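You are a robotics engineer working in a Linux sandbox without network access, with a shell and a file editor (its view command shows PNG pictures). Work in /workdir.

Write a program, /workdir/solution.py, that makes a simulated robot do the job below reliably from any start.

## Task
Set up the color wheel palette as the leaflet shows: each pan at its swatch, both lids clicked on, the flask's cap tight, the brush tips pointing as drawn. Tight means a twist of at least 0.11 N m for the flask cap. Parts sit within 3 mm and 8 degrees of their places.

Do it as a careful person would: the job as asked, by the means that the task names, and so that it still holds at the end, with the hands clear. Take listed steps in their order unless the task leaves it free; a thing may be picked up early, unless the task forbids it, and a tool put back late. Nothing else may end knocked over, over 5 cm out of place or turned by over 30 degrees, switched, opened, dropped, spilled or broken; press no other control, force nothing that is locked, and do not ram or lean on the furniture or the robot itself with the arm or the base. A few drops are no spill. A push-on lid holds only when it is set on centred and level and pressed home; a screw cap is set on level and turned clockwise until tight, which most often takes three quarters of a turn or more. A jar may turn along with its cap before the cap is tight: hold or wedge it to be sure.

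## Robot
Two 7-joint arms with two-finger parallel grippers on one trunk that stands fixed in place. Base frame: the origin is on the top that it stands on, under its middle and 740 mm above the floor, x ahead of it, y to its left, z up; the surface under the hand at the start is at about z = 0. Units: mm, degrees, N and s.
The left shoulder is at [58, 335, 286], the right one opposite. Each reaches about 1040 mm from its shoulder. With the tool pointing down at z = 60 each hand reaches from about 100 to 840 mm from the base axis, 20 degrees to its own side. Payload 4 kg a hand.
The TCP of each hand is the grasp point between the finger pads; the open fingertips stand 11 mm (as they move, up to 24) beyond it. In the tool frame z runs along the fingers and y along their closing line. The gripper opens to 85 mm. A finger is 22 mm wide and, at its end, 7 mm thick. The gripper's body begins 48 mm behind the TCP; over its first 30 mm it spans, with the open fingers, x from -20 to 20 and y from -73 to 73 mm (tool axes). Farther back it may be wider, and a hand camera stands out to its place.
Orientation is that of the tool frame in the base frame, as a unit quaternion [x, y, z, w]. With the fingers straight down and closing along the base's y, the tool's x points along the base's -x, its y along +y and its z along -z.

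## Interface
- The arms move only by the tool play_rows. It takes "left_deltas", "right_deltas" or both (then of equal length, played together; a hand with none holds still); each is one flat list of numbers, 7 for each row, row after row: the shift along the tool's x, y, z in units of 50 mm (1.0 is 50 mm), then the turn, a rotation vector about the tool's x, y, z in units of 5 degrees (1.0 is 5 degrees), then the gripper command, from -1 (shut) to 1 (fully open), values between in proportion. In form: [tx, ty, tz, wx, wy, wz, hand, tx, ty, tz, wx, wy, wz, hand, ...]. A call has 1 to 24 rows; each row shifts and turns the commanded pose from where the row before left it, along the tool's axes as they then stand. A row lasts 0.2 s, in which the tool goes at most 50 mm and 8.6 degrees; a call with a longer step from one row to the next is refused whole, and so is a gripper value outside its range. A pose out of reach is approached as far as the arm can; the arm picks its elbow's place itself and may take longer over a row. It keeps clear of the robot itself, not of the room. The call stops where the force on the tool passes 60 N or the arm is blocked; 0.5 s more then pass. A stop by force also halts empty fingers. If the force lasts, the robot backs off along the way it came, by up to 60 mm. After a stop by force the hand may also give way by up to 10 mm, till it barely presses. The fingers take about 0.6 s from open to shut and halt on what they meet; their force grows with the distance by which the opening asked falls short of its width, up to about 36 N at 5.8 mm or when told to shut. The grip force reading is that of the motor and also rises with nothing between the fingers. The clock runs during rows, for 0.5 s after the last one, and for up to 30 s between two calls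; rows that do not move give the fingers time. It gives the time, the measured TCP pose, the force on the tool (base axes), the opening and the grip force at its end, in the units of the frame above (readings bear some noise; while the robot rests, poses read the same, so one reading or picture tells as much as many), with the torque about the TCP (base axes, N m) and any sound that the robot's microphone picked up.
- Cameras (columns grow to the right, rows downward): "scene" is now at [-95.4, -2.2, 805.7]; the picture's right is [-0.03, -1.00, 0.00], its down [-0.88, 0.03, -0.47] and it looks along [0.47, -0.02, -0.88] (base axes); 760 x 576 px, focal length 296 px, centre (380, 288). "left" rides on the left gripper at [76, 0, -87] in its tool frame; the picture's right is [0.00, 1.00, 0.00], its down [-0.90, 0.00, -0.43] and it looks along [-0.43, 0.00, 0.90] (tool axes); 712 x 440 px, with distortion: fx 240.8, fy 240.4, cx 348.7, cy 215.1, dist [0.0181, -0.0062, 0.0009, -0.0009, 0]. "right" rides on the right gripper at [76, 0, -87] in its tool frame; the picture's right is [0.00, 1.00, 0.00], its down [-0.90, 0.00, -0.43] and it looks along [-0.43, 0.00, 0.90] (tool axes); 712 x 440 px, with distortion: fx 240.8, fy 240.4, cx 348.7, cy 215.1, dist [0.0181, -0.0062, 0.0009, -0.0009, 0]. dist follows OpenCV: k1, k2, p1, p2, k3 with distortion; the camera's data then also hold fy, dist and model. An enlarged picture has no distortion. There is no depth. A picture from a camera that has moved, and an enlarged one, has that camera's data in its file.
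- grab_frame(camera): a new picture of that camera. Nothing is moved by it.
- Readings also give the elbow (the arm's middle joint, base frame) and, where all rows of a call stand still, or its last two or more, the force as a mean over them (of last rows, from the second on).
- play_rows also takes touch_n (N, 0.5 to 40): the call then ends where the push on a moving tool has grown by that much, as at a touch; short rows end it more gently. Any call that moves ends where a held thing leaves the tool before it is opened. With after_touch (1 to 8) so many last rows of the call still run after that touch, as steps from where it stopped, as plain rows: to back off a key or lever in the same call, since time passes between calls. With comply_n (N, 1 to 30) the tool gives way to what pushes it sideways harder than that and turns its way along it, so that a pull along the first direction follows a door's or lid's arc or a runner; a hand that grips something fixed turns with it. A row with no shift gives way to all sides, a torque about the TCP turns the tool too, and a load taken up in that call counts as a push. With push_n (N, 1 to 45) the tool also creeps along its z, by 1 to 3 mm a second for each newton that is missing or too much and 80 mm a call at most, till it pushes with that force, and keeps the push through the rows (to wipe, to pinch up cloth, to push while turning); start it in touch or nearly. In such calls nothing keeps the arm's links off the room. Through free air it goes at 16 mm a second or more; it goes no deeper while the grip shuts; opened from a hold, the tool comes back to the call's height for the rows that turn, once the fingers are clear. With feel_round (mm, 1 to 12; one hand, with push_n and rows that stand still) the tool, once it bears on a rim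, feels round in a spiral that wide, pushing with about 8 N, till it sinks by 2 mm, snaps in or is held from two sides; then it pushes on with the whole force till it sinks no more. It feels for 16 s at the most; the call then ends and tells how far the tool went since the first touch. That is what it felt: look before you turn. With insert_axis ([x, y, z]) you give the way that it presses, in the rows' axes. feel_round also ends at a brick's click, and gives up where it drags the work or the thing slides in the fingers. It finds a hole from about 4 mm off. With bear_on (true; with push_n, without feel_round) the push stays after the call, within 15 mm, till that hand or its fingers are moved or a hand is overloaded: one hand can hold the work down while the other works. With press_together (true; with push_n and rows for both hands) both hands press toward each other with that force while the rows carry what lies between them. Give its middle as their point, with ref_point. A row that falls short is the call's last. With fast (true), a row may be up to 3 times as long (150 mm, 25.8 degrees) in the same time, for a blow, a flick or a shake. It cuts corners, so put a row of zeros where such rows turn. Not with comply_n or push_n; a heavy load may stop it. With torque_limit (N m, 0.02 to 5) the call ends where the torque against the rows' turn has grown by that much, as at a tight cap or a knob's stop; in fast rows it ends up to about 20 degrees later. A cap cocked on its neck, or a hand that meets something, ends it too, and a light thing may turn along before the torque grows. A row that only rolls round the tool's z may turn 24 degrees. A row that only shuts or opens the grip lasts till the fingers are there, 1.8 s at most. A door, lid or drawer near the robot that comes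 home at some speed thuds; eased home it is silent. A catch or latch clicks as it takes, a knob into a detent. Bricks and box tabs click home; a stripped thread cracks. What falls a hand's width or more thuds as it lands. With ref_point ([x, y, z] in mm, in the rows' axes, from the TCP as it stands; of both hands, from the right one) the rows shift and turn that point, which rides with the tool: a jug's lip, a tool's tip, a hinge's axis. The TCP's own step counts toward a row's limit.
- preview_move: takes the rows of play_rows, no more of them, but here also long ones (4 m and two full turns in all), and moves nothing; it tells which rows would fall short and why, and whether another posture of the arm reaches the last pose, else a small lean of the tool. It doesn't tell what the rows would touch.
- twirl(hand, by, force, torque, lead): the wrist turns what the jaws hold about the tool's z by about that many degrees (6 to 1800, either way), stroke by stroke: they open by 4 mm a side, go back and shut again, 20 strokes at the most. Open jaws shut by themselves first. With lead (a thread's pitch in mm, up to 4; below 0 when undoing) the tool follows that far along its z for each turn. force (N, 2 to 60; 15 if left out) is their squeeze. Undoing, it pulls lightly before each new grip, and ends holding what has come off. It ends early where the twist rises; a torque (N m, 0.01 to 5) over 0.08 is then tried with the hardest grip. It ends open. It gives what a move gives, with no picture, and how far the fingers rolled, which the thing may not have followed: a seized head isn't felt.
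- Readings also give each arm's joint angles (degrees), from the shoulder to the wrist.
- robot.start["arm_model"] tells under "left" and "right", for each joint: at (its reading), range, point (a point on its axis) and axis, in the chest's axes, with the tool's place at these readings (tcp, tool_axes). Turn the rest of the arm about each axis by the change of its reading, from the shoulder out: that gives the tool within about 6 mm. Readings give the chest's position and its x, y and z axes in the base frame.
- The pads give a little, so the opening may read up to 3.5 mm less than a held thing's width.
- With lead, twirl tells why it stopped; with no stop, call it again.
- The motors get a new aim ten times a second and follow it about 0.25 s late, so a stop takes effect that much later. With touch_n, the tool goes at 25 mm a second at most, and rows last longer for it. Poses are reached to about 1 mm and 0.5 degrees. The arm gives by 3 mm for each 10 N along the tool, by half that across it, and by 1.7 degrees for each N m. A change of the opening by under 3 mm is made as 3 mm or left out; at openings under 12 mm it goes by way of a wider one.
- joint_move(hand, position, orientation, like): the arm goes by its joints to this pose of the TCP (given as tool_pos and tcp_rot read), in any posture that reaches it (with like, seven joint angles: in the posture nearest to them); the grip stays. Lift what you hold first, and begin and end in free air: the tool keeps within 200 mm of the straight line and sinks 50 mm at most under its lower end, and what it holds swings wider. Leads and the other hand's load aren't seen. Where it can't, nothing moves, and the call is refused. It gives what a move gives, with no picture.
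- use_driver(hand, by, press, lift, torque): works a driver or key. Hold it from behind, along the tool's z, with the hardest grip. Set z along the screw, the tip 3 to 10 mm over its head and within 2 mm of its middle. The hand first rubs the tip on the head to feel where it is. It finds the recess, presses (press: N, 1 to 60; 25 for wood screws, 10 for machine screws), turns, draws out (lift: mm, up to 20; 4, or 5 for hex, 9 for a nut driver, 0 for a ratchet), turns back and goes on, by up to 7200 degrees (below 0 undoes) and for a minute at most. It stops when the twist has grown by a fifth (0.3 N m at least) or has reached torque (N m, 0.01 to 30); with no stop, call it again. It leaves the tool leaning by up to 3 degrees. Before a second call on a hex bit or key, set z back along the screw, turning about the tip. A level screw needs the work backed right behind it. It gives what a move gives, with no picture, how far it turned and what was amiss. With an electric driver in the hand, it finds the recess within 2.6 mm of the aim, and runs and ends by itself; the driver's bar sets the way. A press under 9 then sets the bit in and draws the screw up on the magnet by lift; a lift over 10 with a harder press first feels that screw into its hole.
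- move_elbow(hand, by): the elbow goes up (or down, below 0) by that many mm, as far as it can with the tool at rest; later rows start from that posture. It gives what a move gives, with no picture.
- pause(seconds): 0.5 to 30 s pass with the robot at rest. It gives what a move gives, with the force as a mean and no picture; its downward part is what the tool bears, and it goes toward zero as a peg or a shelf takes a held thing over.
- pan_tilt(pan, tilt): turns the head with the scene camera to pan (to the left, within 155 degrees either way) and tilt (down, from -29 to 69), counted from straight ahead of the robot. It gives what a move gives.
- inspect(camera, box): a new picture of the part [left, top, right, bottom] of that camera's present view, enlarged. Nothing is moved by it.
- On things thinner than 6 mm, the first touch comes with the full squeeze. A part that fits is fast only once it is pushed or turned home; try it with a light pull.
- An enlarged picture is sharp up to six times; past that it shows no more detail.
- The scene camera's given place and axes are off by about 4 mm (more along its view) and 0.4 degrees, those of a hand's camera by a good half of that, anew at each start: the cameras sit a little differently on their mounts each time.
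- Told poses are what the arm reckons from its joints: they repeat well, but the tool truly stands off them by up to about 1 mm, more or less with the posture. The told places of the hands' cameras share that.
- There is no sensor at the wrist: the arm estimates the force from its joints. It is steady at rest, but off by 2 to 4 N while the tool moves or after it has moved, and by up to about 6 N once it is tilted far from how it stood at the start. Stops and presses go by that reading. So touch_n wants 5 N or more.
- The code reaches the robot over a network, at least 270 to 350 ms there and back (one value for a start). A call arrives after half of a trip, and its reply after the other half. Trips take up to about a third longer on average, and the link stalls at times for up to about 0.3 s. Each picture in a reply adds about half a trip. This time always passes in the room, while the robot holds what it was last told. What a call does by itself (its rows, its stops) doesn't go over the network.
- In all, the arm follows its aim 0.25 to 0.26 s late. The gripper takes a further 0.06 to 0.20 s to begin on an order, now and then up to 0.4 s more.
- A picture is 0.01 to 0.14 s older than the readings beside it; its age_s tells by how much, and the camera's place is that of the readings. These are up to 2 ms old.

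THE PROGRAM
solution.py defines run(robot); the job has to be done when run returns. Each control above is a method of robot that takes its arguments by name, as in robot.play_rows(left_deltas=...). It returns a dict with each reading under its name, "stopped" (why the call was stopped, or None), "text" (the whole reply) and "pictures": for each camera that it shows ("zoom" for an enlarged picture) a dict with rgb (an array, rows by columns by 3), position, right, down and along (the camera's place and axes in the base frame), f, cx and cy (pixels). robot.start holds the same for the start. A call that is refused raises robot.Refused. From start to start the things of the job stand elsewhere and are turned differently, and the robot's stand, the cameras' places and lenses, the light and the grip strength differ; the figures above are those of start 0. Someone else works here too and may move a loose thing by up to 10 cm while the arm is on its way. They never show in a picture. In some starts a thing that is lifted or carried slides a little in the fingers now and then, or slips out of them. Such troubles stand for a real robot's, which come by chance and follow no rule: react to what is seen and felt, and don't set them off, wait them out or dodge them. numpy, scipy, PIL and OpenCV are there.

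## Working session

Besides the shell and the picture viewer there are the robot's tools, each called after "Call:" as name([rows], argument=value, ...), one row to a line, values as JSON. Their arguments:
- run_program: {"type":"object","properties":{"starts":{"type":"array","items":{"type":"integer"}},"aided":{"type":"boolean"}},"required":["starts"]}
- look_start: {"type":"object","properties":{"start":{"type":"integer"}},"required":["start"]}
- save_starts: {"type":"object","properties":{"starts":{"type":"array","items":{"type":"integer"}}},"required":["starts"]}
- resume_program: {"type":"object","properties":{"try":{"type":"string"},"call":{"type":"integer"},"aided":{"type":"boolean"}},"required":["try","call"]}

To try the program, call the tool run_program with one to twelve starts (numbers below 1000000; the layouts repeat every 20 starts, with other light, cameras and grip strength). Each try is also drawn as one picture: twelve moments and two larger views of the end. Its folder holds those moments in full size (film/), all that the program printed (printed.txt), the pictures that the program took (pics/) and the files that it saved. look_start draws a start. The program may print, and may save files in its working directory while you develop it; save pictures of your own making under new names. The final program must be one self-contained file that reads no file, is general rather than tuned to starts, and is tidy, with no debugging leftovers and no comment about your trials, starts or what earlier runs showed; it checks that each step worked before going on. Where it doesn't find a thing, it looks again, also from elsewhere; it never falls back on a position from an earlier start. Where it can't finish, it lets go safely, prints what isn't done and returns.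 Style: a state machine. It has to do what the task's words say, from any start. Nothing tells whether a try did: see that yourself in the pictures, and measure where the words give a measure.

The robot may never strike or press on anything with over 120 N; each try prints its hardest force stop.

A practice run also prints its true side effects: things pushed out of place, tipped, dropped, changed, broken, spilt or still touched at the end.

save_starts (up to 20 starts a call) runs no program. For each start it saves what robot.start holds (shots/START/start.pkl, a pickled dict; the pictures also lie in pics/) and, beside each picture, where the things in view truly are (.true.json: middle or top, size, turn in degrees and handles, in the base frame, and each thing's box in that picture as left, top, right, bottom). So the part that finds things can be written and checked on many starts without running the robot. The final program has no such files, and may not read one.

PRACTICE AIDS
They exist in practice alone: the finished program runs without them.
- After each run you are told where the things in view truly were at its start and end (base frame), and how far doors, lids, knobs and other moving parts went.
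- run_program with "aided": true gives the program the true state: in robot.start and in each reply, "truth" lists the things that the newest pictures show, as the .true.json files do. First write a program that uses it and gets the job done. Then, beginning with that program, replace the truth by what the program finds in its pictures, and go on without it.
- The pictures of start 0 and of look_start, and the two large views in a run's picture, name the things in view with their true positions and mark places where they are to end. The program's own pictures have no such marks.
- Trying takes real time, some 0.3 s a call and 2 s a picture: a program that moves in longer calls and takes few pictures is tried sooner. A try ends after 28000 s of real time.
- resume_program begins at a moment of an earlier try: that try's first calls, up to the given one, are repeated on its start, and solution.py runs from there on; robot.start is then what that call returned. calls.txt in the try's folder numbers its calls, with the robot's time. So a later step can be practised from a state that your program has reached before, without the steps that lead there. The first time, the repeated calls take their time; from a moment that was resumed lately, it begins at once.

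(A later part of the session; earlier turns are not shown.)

```bash
cd /workdir && ls && cat mk.sh && ./mk.sh && wc -l solution.py src/*.py && awk 'length>120' src/*.py | head
```

```text
a3.py
a4.py
a6.py
a8.py
a9.py
b1.py
b10.py
b2.py
b3.py
b4.py
b5.py
b6.py
b7.py
b8.py
b9.py
c1.py
cands.pkl
chk.py
col.pkl
col2.pkl
d0.txt
d1.txt
d8.py
dd.py
dev.py
dv.py
e1.py
e2.py
e3.py
e4.py
e5.py
e6.py
ed.py
f1.py
f2.py
f3.py
f4.py
f5.py
f6.py
f7.py
inj.py
inj2.py
inj3.py
lay.pkl
lg.py
lib0.py
lib1.py
mk.sh
off0.pkl
old
p2.py
p3.py
p4.py
p5.py
p6.py
p7.py
p8.py
pics
rec0.pkl
rec1.pkl
rest.pkl
rp.py
runs
s1.py
shots
solution.py
src
src_016
src_018
src_021
src_026
start0
t1.py
t10.py
t2.py
t3.py
t4.py
t5.py
t6.py
t7.py
t8.py
t9.py
tile.py
tilt.pkl
v
#!/bin/sh
# mk.sh [dev|extra files]: builds solution.py
cd /workdir; cat src/*.py "$@" > solution.py; python -m pyflakes solution.py 2>/dev/null; python -c "import solution"
  1813 solution.py
    91 src/00_head.py
   245 src/10_shapes.py
   184 src/15_kit.py
   282 src/17_find.py
    73 src/20_chain.py
   224 src/30_robot.py
   167 src/40_plan.py
   547 src/50_job.py
  3626 total
```

```bash
cd /workdir && sed -n 1,520p solution.py
```

```text
"""Sets up the color wheel palette as its leaflet shows.

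Lengths are in mm, angles in degrees, forces in N. A pose is a 4 x 4 matrix.
A part's frame has its origin in the middle of its foot, z up, x along its length.
"""
import contextlib
import copy
import functools
import itertools
from dataclasses import dataclass, replace
from enum import Enum, auto

import cv2
import numpy as np
from numpy.linalg import inv, norm
from scipy import ndimage
from scipy.optimize import least_squares, linear_sum_assignment, linprog
from scipy.spatial.transform import Rotation

UP = np.array([0.0, 0.0, 1.0])


# ------------------------------------------------------------------ poses

def pose(position=(0, 0, 0), rotation=np.eye(3)):
    count = np.broadcast_shapes(np.shape(position)[:-1], np.shape(rotation)[:-2])
    matrix = np.tile(np.eye(4), (*count, 1, 1))
    matrix[..., :3, :3], matrix[..., :3, 3] = rotation, position
    return matrix


def turn(vector):
    return Rotation.from_rotvec(vector, degrees=True).as_matrix()


def turn_of(rotation):
    return Rotation.from_matrix(rotation).as_rotvec(degrees=True)


def yawed(angle):
    return turn(np.multiply.outer(angle, UP))


def shifted(frame, shift):
    moved = frame.copy()
    moved[..., :3, 3] += shift
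    return moved


def apply(frame, points):
    return np.asarray(points, float) @ np.swapaxes(frame[..., :3, :3], -1, -2) + (
        frame[..., None, :3, 3] if frame.ndim > 2 else frame[:3, 3])


def unit(vectors):
    return vectors / np.maximum(norm(vectors, axis=-1, keepdims=True), 1e-9)


def yaw_of(frame):
    return np.degrees(np.arctan2(frame[..., 1, 0] - frame[..., 0, 1], frame[..., 0, 0] + frame[..., 1, 1]))


def tilt_of(frame):
    return np.degrees(np.arccos(np.clip(frame[2, 2], -1, 1)))


def wrapped(angle, period=360.0):
    return (angle + period / 2) % period - period / 2


def angle_between(first, second):
    cosine = ((first[..., :3, :3] * second[..., :3, :3]).sum((-1, -2)) - 1) / 2
    return np.degrees(np.arccos(np.clip(cosine, -1, 1)))


def tool_down(yaw, lean=0.0):
    """Fingers down; at yaw 0 the camera is on the robot's side, and a lean raises it."""
    return yawed(yaw) @ turn([0, 180 + lean, 0])


def level(frame):
    return pose(frame[:3, 3], yawed(yaw_of(frame)))


def between(start, end, share, spin=0.0):
    """The pose at a share of the straight way from start to end, turning about the vertical by about spin."""
    share = np.asarray(share, float)
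    spin = spin + wrapped(yaw_of(end @ inv(start)) - spin)
    rest = turn_of(inv(start)[..., :3, :3] @ yawed(-spin) @ end[..., :3, :3])
    return pose(start[..., :3, 3] + share[..., None] * (end - start)[..., :3, 3],
                yawed(share * spin) @ start[..., :3, :3] @ turn(share[..., None] * rest))


# ------------------------------------------------------------------ shapes

@dataclass
class Solid:
    """A block with rounded upright corners, standing on the origin of its frame."""
    frame: np.ndarray
    size: tuple
    corner: float = 0.0

    def at(self, frame):
        return Solid(frame @ self.frame, self.size, self.corner)

    def local(self, points):
        return apply(inv(self.frame), points) - UP * self.size[2] / 2

    def distance(self, points):
        beyond = np.abs(self.local(points)) - np.array(self.size) / 2
        across = norm(np.maximum(beyond[..., :2] + self.corner, 0), axis=-1) - self.corner
        return np.maximum(across, beyond[..., 2])

    def hides(self, eye, points):
        start, half = self.local(eye), np.array(self.size) / 2 + 0.4
        way = self.local(points) - start + 1e-9
        first, second = (-half - start) / way, (half - start) / way
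        enters, leaves = np.minimum(first, second).max(-1), np.maximum(first, second).min(-1)
        return (enters < leaves) & (enters > 0) & (enters < 1)

    def skin(self, spacing):
        """Points all over its surface."""
        lines = [np.linspace(-side / 2, side / 2, int(side / spacing) + 2) for side in self.size]
        points = np.array(list(itertools.product(*lines)))
        points = points[(np.abs(points) >= np.array(self.size) / 2).any(1)]
        core = np.array(self.size[:2]) / 2 - self.corner
        inner = np.clip(points[:, :2], -core, core)
        rest = points[:, :2] - inner
        points[:, :2] = inner + unit(rest) * np.abs(rest).max(1, keepdims=True)
        return apply(self.frame, points + UP * self.size[2] / 2)


def block(xs, ys, zs, corner=0.0):
    size = tuple(abs(high - low) for low, high in (xs, ys, zs))
    return Solid(pose([np.mean(xs), np.mean(ys), min(zs)]), size, corner)


def post(x, y, radius, zs):
    return block((x - radius, x + radius), (y - radius, y + radius), zs, radius)


# An edge shows while the cosine between its outward way and the way to the eye lies in its window.
ALWAYS, NEAR, FAR, NOT_FAR, CONTOUR = (-1, 1), (0.15, 1), (-1, -0.02), (-0.02, 1), (-0.131, 0.131)
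# Outward across an edge the picture gets whiter or darker, changes between red and green, or changes in any way.
WHITER, MUCH_WHITER, DARKER, HUE, ANY = 1, 0.3, -1, 2, 0
EDGE = np.dtype([("point", float, 3), ("along", float, 3), ("out", float, 3),
                 ("change", float), ("window", float, 2)])


def edges(points, along, out, change, window=ALWAYS):
    made = np.zeros(len(points), EDGE)
    made["point"], made["along"], made["out"] = points, along, out
    made["change"], made["window"] = change, window
    return made


def moved(model, frame):
    made = model.copy()
    made["point"] = apply(frame, model["point"])
    made["along"], made["out"] = (model[name] @ frame[:3, :3].T for name in ("along", "out"))
    return made


def spokes(angles):
    angles = np.radians(angles)
    return np.column_stack([np.cos(angles), np.sin(angles), 0 * angles])


def circle(radius, z, *look, angles=range(0, 360, 9)):
    out = spokes(angles)
    return edges(out * radius + UP * z, np.cross(UP, out), out, *look)


def rectangle(half_x, half_y, z, *look, corner=2.0, spacing=2.5):
    sides = []
    for out, (away, half) in zip(spokes([0, 90, 180, 270]), [(half_x, half_y), (half_y, half_x)] * 2):
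        along = np.cross(UP, out)
        steps = np.linspace(corner - half, half - corner, int(2 * half / spacing))
        sides.append(edges(out * away + steps[:, None] * along + UP * z, along, out, *look))
    return np.concatenate(sides)


def barrel(radius, zs, angles=range(0, 360, 15), change=ANY, flare=0.0):
    """The lines in which an upright cylinder, or a cone that flares by so much, ends for the eye."""
    out = spokes(angles)
    return np.concatenate([edges(out * (radius + flare * (z - zs[0])) + UP * z, unit(UP + flare * out),
                                 unit(out - flare * UP), change, CONTOUR) for z in zs])


# ------------------------------------------------------------------ pictures

class View:
    """A picture without distortion, its camera's pose, and the solids that block its sight."""

    def __init__(self, tiles, mount=np.eye(4)):
        first = tiles[0]
        axes = Rotation.from_matrix(np.transpose([first["right"], first["down"], first["along"]]))
        self.told = pose(first["position"], axes.as_matrix())
        self.frame, self.blinds, self.focal = self.told @ mount, [], first["f"]
        spans = np.array([(np.array([[0, 0], tile["rgb"].shape[1::-1]]) - (tile["cx"], tile["cy"]))
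                          * self.focal / tile["f"] for tile in tiles])
        self.centre = -spans[:, 0].min(0) - 0.5
        self.size = np.round(spans[:, 1].max(0) - spans[:, 0].min(0)).astype(int)
        self.rgb = np.zeros((self.size[1], self.size[0], 3), np.uint8)
        for tile in tiles:
            scale = self.focal / tile["f"]
            offset = self.centre - scale * (np.array([tile["cx"], tile["cy"]]) - 0.5)
            cv2.warpAffine(np.ascontiguousarray(tile["rgb"]), np.column_stack([np.eye(2) * scale, offset]),
                           self.size.tolist(), self.rgb, borderMode=cv2.BORDER_TRANSPARENT)

    @property
    def eye(self):
        return self.frame[:3, 3]

    def behind(self, solids):
        """The same view with more solids in its way."""
        view = copy.copy(self)
        view.blinds = [*self.blinds, *solids]
        return view

    def project(self, points):
        local = (points - self.eye) @ self.frame[:3, :3]
        return local[..., :2] / np.maximum(local[..., 2:], 1) * self.focal + self.centre

    def onto(self, pixels, z):
        """Where the pixels' rays meet the level z."""
        flat = (np.asarray(pixels) - self.centre) / self.focal
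        rays = np.concatenate([flat, np.ones_like(flat[..., :1])], -1) @ self.frame[:3, :3].T
        return self.eye + rays * (z - self.eye[2]) / np.minimum(rays[..., 2:], -0.1)

    def grain(self, points):
        """The size of a pixel at the points."""
        return (points - self.eye) @ self.frame[:3, 2] / self.focal

    def sees(self, points, blinds=()):
        pixels = self.project(points)
        seen = ((pixels > 6) & (pixels < self.size - 7)).all(-1)
        for solid in [*self.blinds, *blinds]:
            seen &= ~solid.hides(self.eye, points)
        return seen

    def colours(self, points):
        pixels = self.project(points).reshape(-1, 2).astype(np.float32)
        padded = np.resize(pixels, (len(pixels) // 1024 + 1, 1024, 2))
        found = cv2.remap(self.rgb, padded, None, cv2.INTER_LINEAR, borderMode=cv2.BORDER_REPLICATE)
        return found.reshape(-1, 3)[:len(pixels)].reshape(points.shape).astype(np.float32)

    def visible(self, model, frames, blinds=()):
        """The edges' points and ways along and across, as the eye sees them, and which show."""
        points = apply(frames, model["point"])
        along, out = (model[name] @ np.swapaxes(frames[..., :3, :3], -1, -2) for name in ("along", "out"))
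        across = unit(np.cross(self.eye - points, along))
        facing = (np.cross(along, across) * out).sum(-1)
        shown = (facing >= model["window"][:, 0]) & (facing <= model["window"][:, 1])
        shown[shown] = self.sees(points[shown], blinds)
        return points, along, across * np.sign((across * out).sum(-1, keepdims=True)), shown

    def find_edges(self, points, along, across, change, reach):
        """How far across each edge the picture has it, and how clearly (0 to 1)."""
        step = max(0.5 * np.median(self.grain(points)), reach / 14)
        offsets = step * np.arange(-int(reach / step) - 4, int(reach / step) + 5)
        profile = self.colours(points[:, None, None] + offsets[:, None, None] * across[:, None, None]
                               + np.linspace(-0.8, 0.8, 5)[:, None] * along[:, None, None]).mean(2)
        slope = 4 * ndimage.gaussian_filter1d(channels(profile), 1.3, axis=1, order=1)
        clarity = np.tanh(contrast(slope, change[:, None]) / 80)
        peaks = (clarity[:, 1:-1] > clarity[:, :-2]) & (clarity[:, 1:-1] >= clarity[:, 2:])
        nearness = np.exp(-0.7 * (offsets[1:-1] / (reach + step)) ** 2) * (abs(offsets[1:-1]) < reach + step)
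        best = np.argmax(peaks * np.sqrt(np.maximum(clarity[:, 1:-1], 0)) * nearness, axis=1)
        before, peak, after = (np.arctanh(0.999 * clarity[np.arange(len(best)), best + k]) for k in range(3))
        fine = np.clip(0.5 * (before - after) / np.minimum(before - 2 * peak + after, -1e-6), -1, 1)
        return offsets[best + 1] + step * fine, np.clip(8 * peak - 0.3, 0, 1) * (best > 0)


def channels(colours):
    """Red, green and blue with their whiteness and redness."""
    red, green = colours[..., :1], colours[..., 1:2]
    return np.concatenate([colours, colours.min(-1, keepdims=True), 150 * (red - green) / (red + green + 20)], -1)


def contrast(step, change):
    """How much of a step in the channels is of the wanted sort."""
    return np.select([change == ANY, change == HUE], [norm(step[..., :3], axis=-1) / 1.5, abs(step[..., 4])],
                     change * step[..., 3])


def nudged(frame, step, pivot):
    """The frame shifted by step[:3] and turned about the pivot by step[3:]."""
    rotation = turn(step[..., 3:])
    return pose(rotation @ (frame[:3, 3] - pivot) + pivot + step[..., :3], rotation @ frame[:3, :3])


def equations(view, model, frame, reach, blinds):
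    """For each edge that shows: its place, the way across, its miss, its weight, and if it agrees."""
    points, along, across, shown = view.visible(model, frame, blinds)
    points, along, across = points[shown], along[shown], across[shown]
    if not shown.any():
        return points, across, *np.zeros((3, 0))
    miss, clarity = view.find_edges(points, along, across, model["change"][shown], reach)
    noise = 0.1 + 0.4 * view.grain(points)
    weight = clarity / (noise ** 2 + 0.1 * reach ** 2) / (1 + (miss / (noise + 0.3 * reach)) ** 2) ** 2
    return points, across, miss, weight, clarity * (np.abs(miss) < 0.15 + 1.5 * noise)


def fit(model, view, guess, spread, reach=2.5, axes=np.eye(3), blinds=()):
    """The pose that lays the model's edges on the picture's, and the share of edges that agree.

    spread: how far the guess may be off along and about the given axes.
    """
    frame, total = guess, np.zeros(6)
    basis = np.kron(np.eye(2), axes)
    stiffness = basis @ np.diag(1 / np.square(spread)) @ basis.T
    middle = model["point"].mean(0)
    for span in np.geomspace(reach, 0.5, 7):
        points, across, miss, weight, agree = equations(view, model, frame, span, blinds)
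        if len(points) < 12:
            return guess, 0.0
        pivot = apply(frame, middle)
        effect = np.hstack([across, np.radians(np.cross(points - pivot, across))])
        weighted = effect.T * weight / 3
        step = np.linalg.solve(weighted @ effect + stiffness, weighted @ miss - stiffness @ total)
        frame, total = nudged(frame, step, pivot), total + step
    return frame, agree.mean()


def best_guess(model, view, guesses, blinds=()):
    """The guess at which the model's edges meet most contrast."""
    points, _, across, shown = view.visible(model, guesses, blinds)
    step = channels(view.colours(points + 0.7 * across)) - channels(view.colours(points - 0.7 * across))
    score = (np.tanh(contrast(step, model["change"]) / 40) * shown).sum(1) / (shown.sum(1) + 10)
    return guesses[np.argmax(score)]


def tries(frame, pivot, *spans, axes=np.eye(3)):
    """The frame nudged by every mix of the six spans' steps, along and about the axes."""
    steps = np.array(list(itertools.product(*spans)), float)
    return nudged(frame, steps @ np.kron(np.eye(2), axes.T), pivot)


# ------------------------------------------------------------------ the kit

MAT_TOP, WHEEL_TOP = 6.0, 23.0
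LEAFLET_FOOT = 178.0
# In the wheel's frame: what parts may lie on, from the mat up to the rims of the wells.
BOARD = block((-124.5, 124.5), (-190.5, 124.5), (-WHEEL_TOP, 0), 14)
WELLS = post(0, 0, 108, (0, 4.5))
TERRACES = [block((-133, 167), (-373, 307), (-WHEEL_TOP, MAT_TOP - WHEEL_TOP)), BOARD, WELLS]
# What the hands keep clear of: the board, the leaning leaflets behind it, the brushes' cradles.
FIXTURES = [BOARD, block((0, 20), (-700, 700), (0, 310)).at(pose([LEAFLET_FOOT, 0, -WHEEL_TOP], turn([0, 28, 0]))),
            *(block((x - 3, x + 3), (-180, -132), (0, 14)) for x in (-60, 0))]


def ground_under(points, wheel, beside):
    """The height of the highest terrace at each point or so far beside it."""
    local, heights = apply(inv(wheel), points), 0
    for solid in TERRACES:
        local[..., 2] = solid.frame[2, 3]
        heights = np.where(solid.distance(local) < beside, WHEEL_TOP + solid.frame[2, 3] + solid.size[2], heights)
    return heights


# Each paint: its swatch's bearing on the wheel, and its colour beside a white of 250.
PAINTS = {"scarlet": (-90, (211, 19, 21)), "orange": (-60, (240, 103, 22)),
          "ochre": (-30, (191, 138, 27)), "lemon": (0, (250, 242, 102)),
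          "turquoise": (150, (11, 186, 194)), "ultramarine": (180, (30, 64, 218)),
          "violet": (-150, (137, 44, 190)), "rose": (-120, (241, 107, 188)),
          "black": (30, (24, 24, 25)), "gray": (60, (112, 117, 127)),
          "umber": (90, (94, 40, 19)), "sap green": (120, (70, 176, 32))}


@dataclass(eq=False)
class Kind:
    name: str
    body: Solid
    period: float        # the turn about z after which it looks the same; 0 if round
    model: np.ndarray    # its edges
    patch: tuple         # its plain patch: the height, and the ranges of length and width
    spots: np.ndarray    # where its colour shows
    whites: np.ndarray   # where it is white
    tints: dict          # the colours that it comes in
    hold: float          # the height of the fingertips over its foot in a grip
    sunk: float          # how deep it sits in or over its seat
    yaws: tuple = (0,)   # the turns to try on its patch's direction
    raised: float = 0.0  # how high it mostly lies over the ground
    drawn_on: float = 0  # how much lower it sits once it is fastened
    tipped: tuple = ()   # the kinds as which it shows when it has tipped over
    ring: tuple = ()     # points around it, where the picture is less white than on it
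    face: tuple = ()     # the way in which a tipped part's top points, where that shows


def grid(xs, ys, zs):
    return np.array(list(itertools.product(xs, ys, zs)), float)


def brush_edges():
    """The edges of a brush's handle: its sides, the taper and the end of its butt, and its front end."""
    top, butt = spokes(range(105, 256, 10)), spokes(range(130, 231, 20))
    upright = [barrel(4.8, range(-50, 49, 7), change=HUE),
               barrel(2.0, np.arange(-59.5, -56, 0.8), change=HUE, flare=0.5),
               edges(butt * 1.8 - UP * 60, np.cross(UP, butt), -UP, HUE),
               edges(top * 4.8 + UP * 50, np.cross(UP, top), UP, HUE)]
    return moved(np.concatenate(upright), pose([0, 0, 4.8], turn([0, 90, 0])))


def flask_walls():
    corner = moved(barrel(4.5, range(5, 38, 4), range(0, 91, 15)), pose([14.5, 14.5, 0]))
    return np.concatenate([moved(corner, pose(rotation=yawed(angle))) for angle in range(0, 360, 90)])


def flask_edges():
    return np.concatenate([
        circle(6.4, 53, WHITER, angles=range(0, 360, 15)), circle(9.3, 52.4, ANY, FAR),
        rectangle(18.9, 18.9, 39, ANY, (-0.55, -0.02), corner=5),
        rectangle(17, 17, 42, ANY, (-1, -0.55), corner=5), rectangle(19, 19, 1, ANY, NEAR, corner=5), flask_walls()])


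NOWHERE = np.zeros((0, 3))
PAN = Kind("pan", block((-16, 16), (-10, 10), (0, 11), 1), 180,
           np.concatenate([rectangle(15.04, 9, 11.05, MUCH_WHITER), rectangle(16.1, 10.05, 10.9, DARKER),
                           rectangle(15.7, 9.7, 1.05, ANY, NEAR)]),
           (11, (17, 40), (9, 25)), grid(range(-12, 13, 4), range(-6, 7, 4), [11]),
           rectangle(15.5, 9.5, 11, ANY)["point"],
           {f"{name} pan": colour for name, (_, colour) in PAINTS.items()}, 4.3, 4.8, (-4, 0, 4))
CUP = Kind("cup", post(0, 0, 18, (0, 24)), 0,
           np.concatenate([circle(14.97, 24, WHITER), circle(18, 23, ANY, FAR), circle(18, 1, ANY, NEAR),
                           circle(17.05, 24, DARKER, NEAR), barrel(18.1, range(4, 21, 4))]),
           (24, (25, 36), (21, 34)), grid(range(-8, 9, 4), range(-8, 9, 4), [24]),
           circle(16, 24, ANY)["point"], {"cup": (120, 118, 115)}, 14.0, 5.1)
LID = Kind("lid", post(0, 0, 21, (0, 11)), 0,
           np.concatenate([circle(21.1, 10, ANY, FAR), circle(21, 0, ANY, NOT_FAR),
                           circle(20.1, 11, ANY, NEAR), barrel(21.1, (3, 6))]),
           (9, (35, 58), (33, 50)), grid(range(-12, 13, 6), range(-12, 13, 6), [11]),
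           NOWHERE, {"lid": (35, 90, 190)}, 2.5, 5.4, drawn_on=0.8)
FLASK = Kind("flask", block((-19, 19), (-19, 19), (0, 53), 4.5), 90, flask_edges(),
             (53, (9, 16), (7, 15)), grid((-3, 0, 3), (-3, 0, 3), [53]),
             NOWHERE, {"flask": (55, 88, 95)}, 27.0, 8.0, range(-44, 45, 4))
CAP = Kind("cap", post(0, 0, 14, (0, 13.5)), 0,
           np.concatenate([circle(13.8, 12.7, ANY, FAR), circle(13.9, 0.3, ANY, NOT_FAR),
                           circle(12.9, 13.5, ANY, NEAR), barrel(14, (3, 6, 9))]),
           (11, (21, 44), (20, 36)), grid(range(-8, 9, 4), range(-8, 9, 4), [13.5]),
           NOWHERE, {"cap": (56, 55, 56)}, 4.0, 2.0, drawn_on=7.3)
BRUSH = Kind("brush", block((-60, 103), (-4.8, 4.8), (0, 9.6), 1), 360, brush_edges(),
             (5, (92, 128), (6, 16)), grid(range(-45, 46, 6), (-3, 3), [8]),
             NOWHERE, {"red brush": (170, 22, 20), "green brush": (35, 115, 50)}, -4.0, 6.0,
             (-2, -1, 0, 1, 2), 10.0)
KINDS = (PAN, CUP, LID, FLASK, CAP, BRUSH)
WHITE = (235, 235, 235)


def tipped(name, size, period, model, colour, yaws, face=()):
    """The kind for a part that has tipped over; quarter turns about its x axis right it."""
    x, y, z = size
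    return Kind(name, block((-x / 2, x / 2), (-y / 2, y / 2), (0, z), 1 if period else x / 2), period, model,
                (z, (0.8 * max(x, y), 1.4 * max(x, y)), (0.7 * min(x, y), 1.3 * min(x, y) + 0.4 * z)),
                grid((-x / 4, 0, x / 4), (-y / 4, 0, y / 4), [z]), NOWHERE, {name: colour}, max(z / 2 - 5, 2), 0, yaws,
                ring=rectangle(x / 2 + 9, y / 2 + 9, z, ANY)["point"] if colour == WHITE else (), face=face)


def tipped_box(name, x, y, z, face=()):
    corners = [moved(barrel(0.5, np.arange(3, z - 1, 2.5), range(0, 91, 15)), pose([a - 0.5, b - 0.5, 0]))
               for a, b in ((x / 2, y / 2), (y / 2, x / 2)) * 2]
    model = np.concatenate([rectangle(x / 2, y / 2, z, DARKER), rectangle(x / 2, y / 2, 0.5, ANY, NEAR),
                            *(moved(corner, pose(rotation=yawed(90 * n))) for n, corner in enumerate(corners))])
    return tipped(name, (x, y, z), 180, model, WHITE, range(-12, 13, 4), face)


def on_its_side(kind, period, upright_edges, colour, face=()):
    width, _, height = kind.body.size
    model = moved(np.concatenate(upright_edges), pose([0, height / 2, width / 2], turn([90, 0, 0])))
    return tipped("on its side", (width, height, width), period, model, colour, range(0, period, 10), face)


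CUP_WALL = barrel(18, np.arange(2, 23, 2.5))
PAN.tipped = (tipped_box("on its side", 32, 11, 20), tipped_box("on its end", 20, 11, 32),
              tipped_box("upside down", 32, 20, 11, -UP))
CUP.tipped = (on_its_side(CUP, 180, [CUP_WALL, *(circle(18, z, ANY, NOT_FAR) for z in (0, 24))], WHITE),
              tipped("upside down", CUP.body.size, 0,
                     np.concatenate([CUP_WALL, circle(18, 24, DARKER), circle(18, 0.5, ANY, NEAR)]), WHITE, [0], -UP))
FLASK.tipped = (on_its_side(FLASK, 360, [flask_walls(), barrel(9.3, range(45, 53, 2)), circle(9.3, 53, ANY, NOT_FAR),
                                         rectangle(18.7, 18.7, 0.3, ANY, NOT_FAR, corner=5),
                                         rectangle(17, 17, 42, ANY, NOT_FAR, corner=5)], (170, 200, 210), (0, -1, 0)),)


@dataclass(eq=False)
class Step:
    """One part of the leaflet: its seat in the wheel's frame, or on the part of an earlier step."""
    name: str
    kind: Kind
    tint: str
    seat: np.ndarray
    under: "Step" = None
    placed: np.ndarray = None    # where its part was seen to sit, in the wheel's frame
    setbacks: int = 0


def leaflet():
    steps = [Step(f"{name} pan", PAN, f"{name} pan", pose(rotation=yawed(bearing)) @ pose([88, 0, 0]))
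             for name, (bearing, _) in PAINTS.items()]
    cups = [Step(f"{side} cup", CUP, "cup", pose([0, y, 0])) for side, y in (("left", 46.2), ("right", -46.2))]
    lids = [Step(f"{cup.name}'s lid", LID, "lid", pose([0, 0, 18.6]), cup) for cup in cups]
    flask = Step("flask", FLASK, "flask", pose())
    return [*steps, *cups, *lids, flask, Step("flask's cap", CAP, "cap", pose([0, 0, 51]), flask),
            Step("green brush", BRUSH, "green brush", pose([-30, -171, 7.2])),
            Step("red brush", BRUSH, "red brush", pose([-30, -141, 7.2]))]


def wheel_edges():
    """The rims of the wheel's wells, and its swatches."""
    well = np.concatenate([
        moved(np.concatenate([rectangle(16.43, 10.4, 3.7, WHITER, corner=2.5, spacing=5),
                              rectangle(18.98, 12.96, 4.8, DARKER, corner=4, spacing=5)]), pose([88, 0, 0])),
        circle(118.26, 0, ANY, angles=range(-7, 8, 2))])
    ring = np.concatenate([circle(18.53, 3.93, WHITER, angles=range(0, 360, 15)),
                           circle(21.51, 5.05, DARKER, angles=range(0, 360, 15))])
    return np.concatenate([
        *(moved(well, pose(rotation=yawed(angle))) for angle in range(0, 360, 30)),
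        *(moved(ring, pose([0, y, 0])) for y in (-46.2, 46.2)),
        rectangle(19.49, 19.49, 6.9, WHITER, spacing=4), rectangle(22.6, 22.6, 8, DARKER, corner=4, spacing=4)])


WHEEL = wheel_edges()
```

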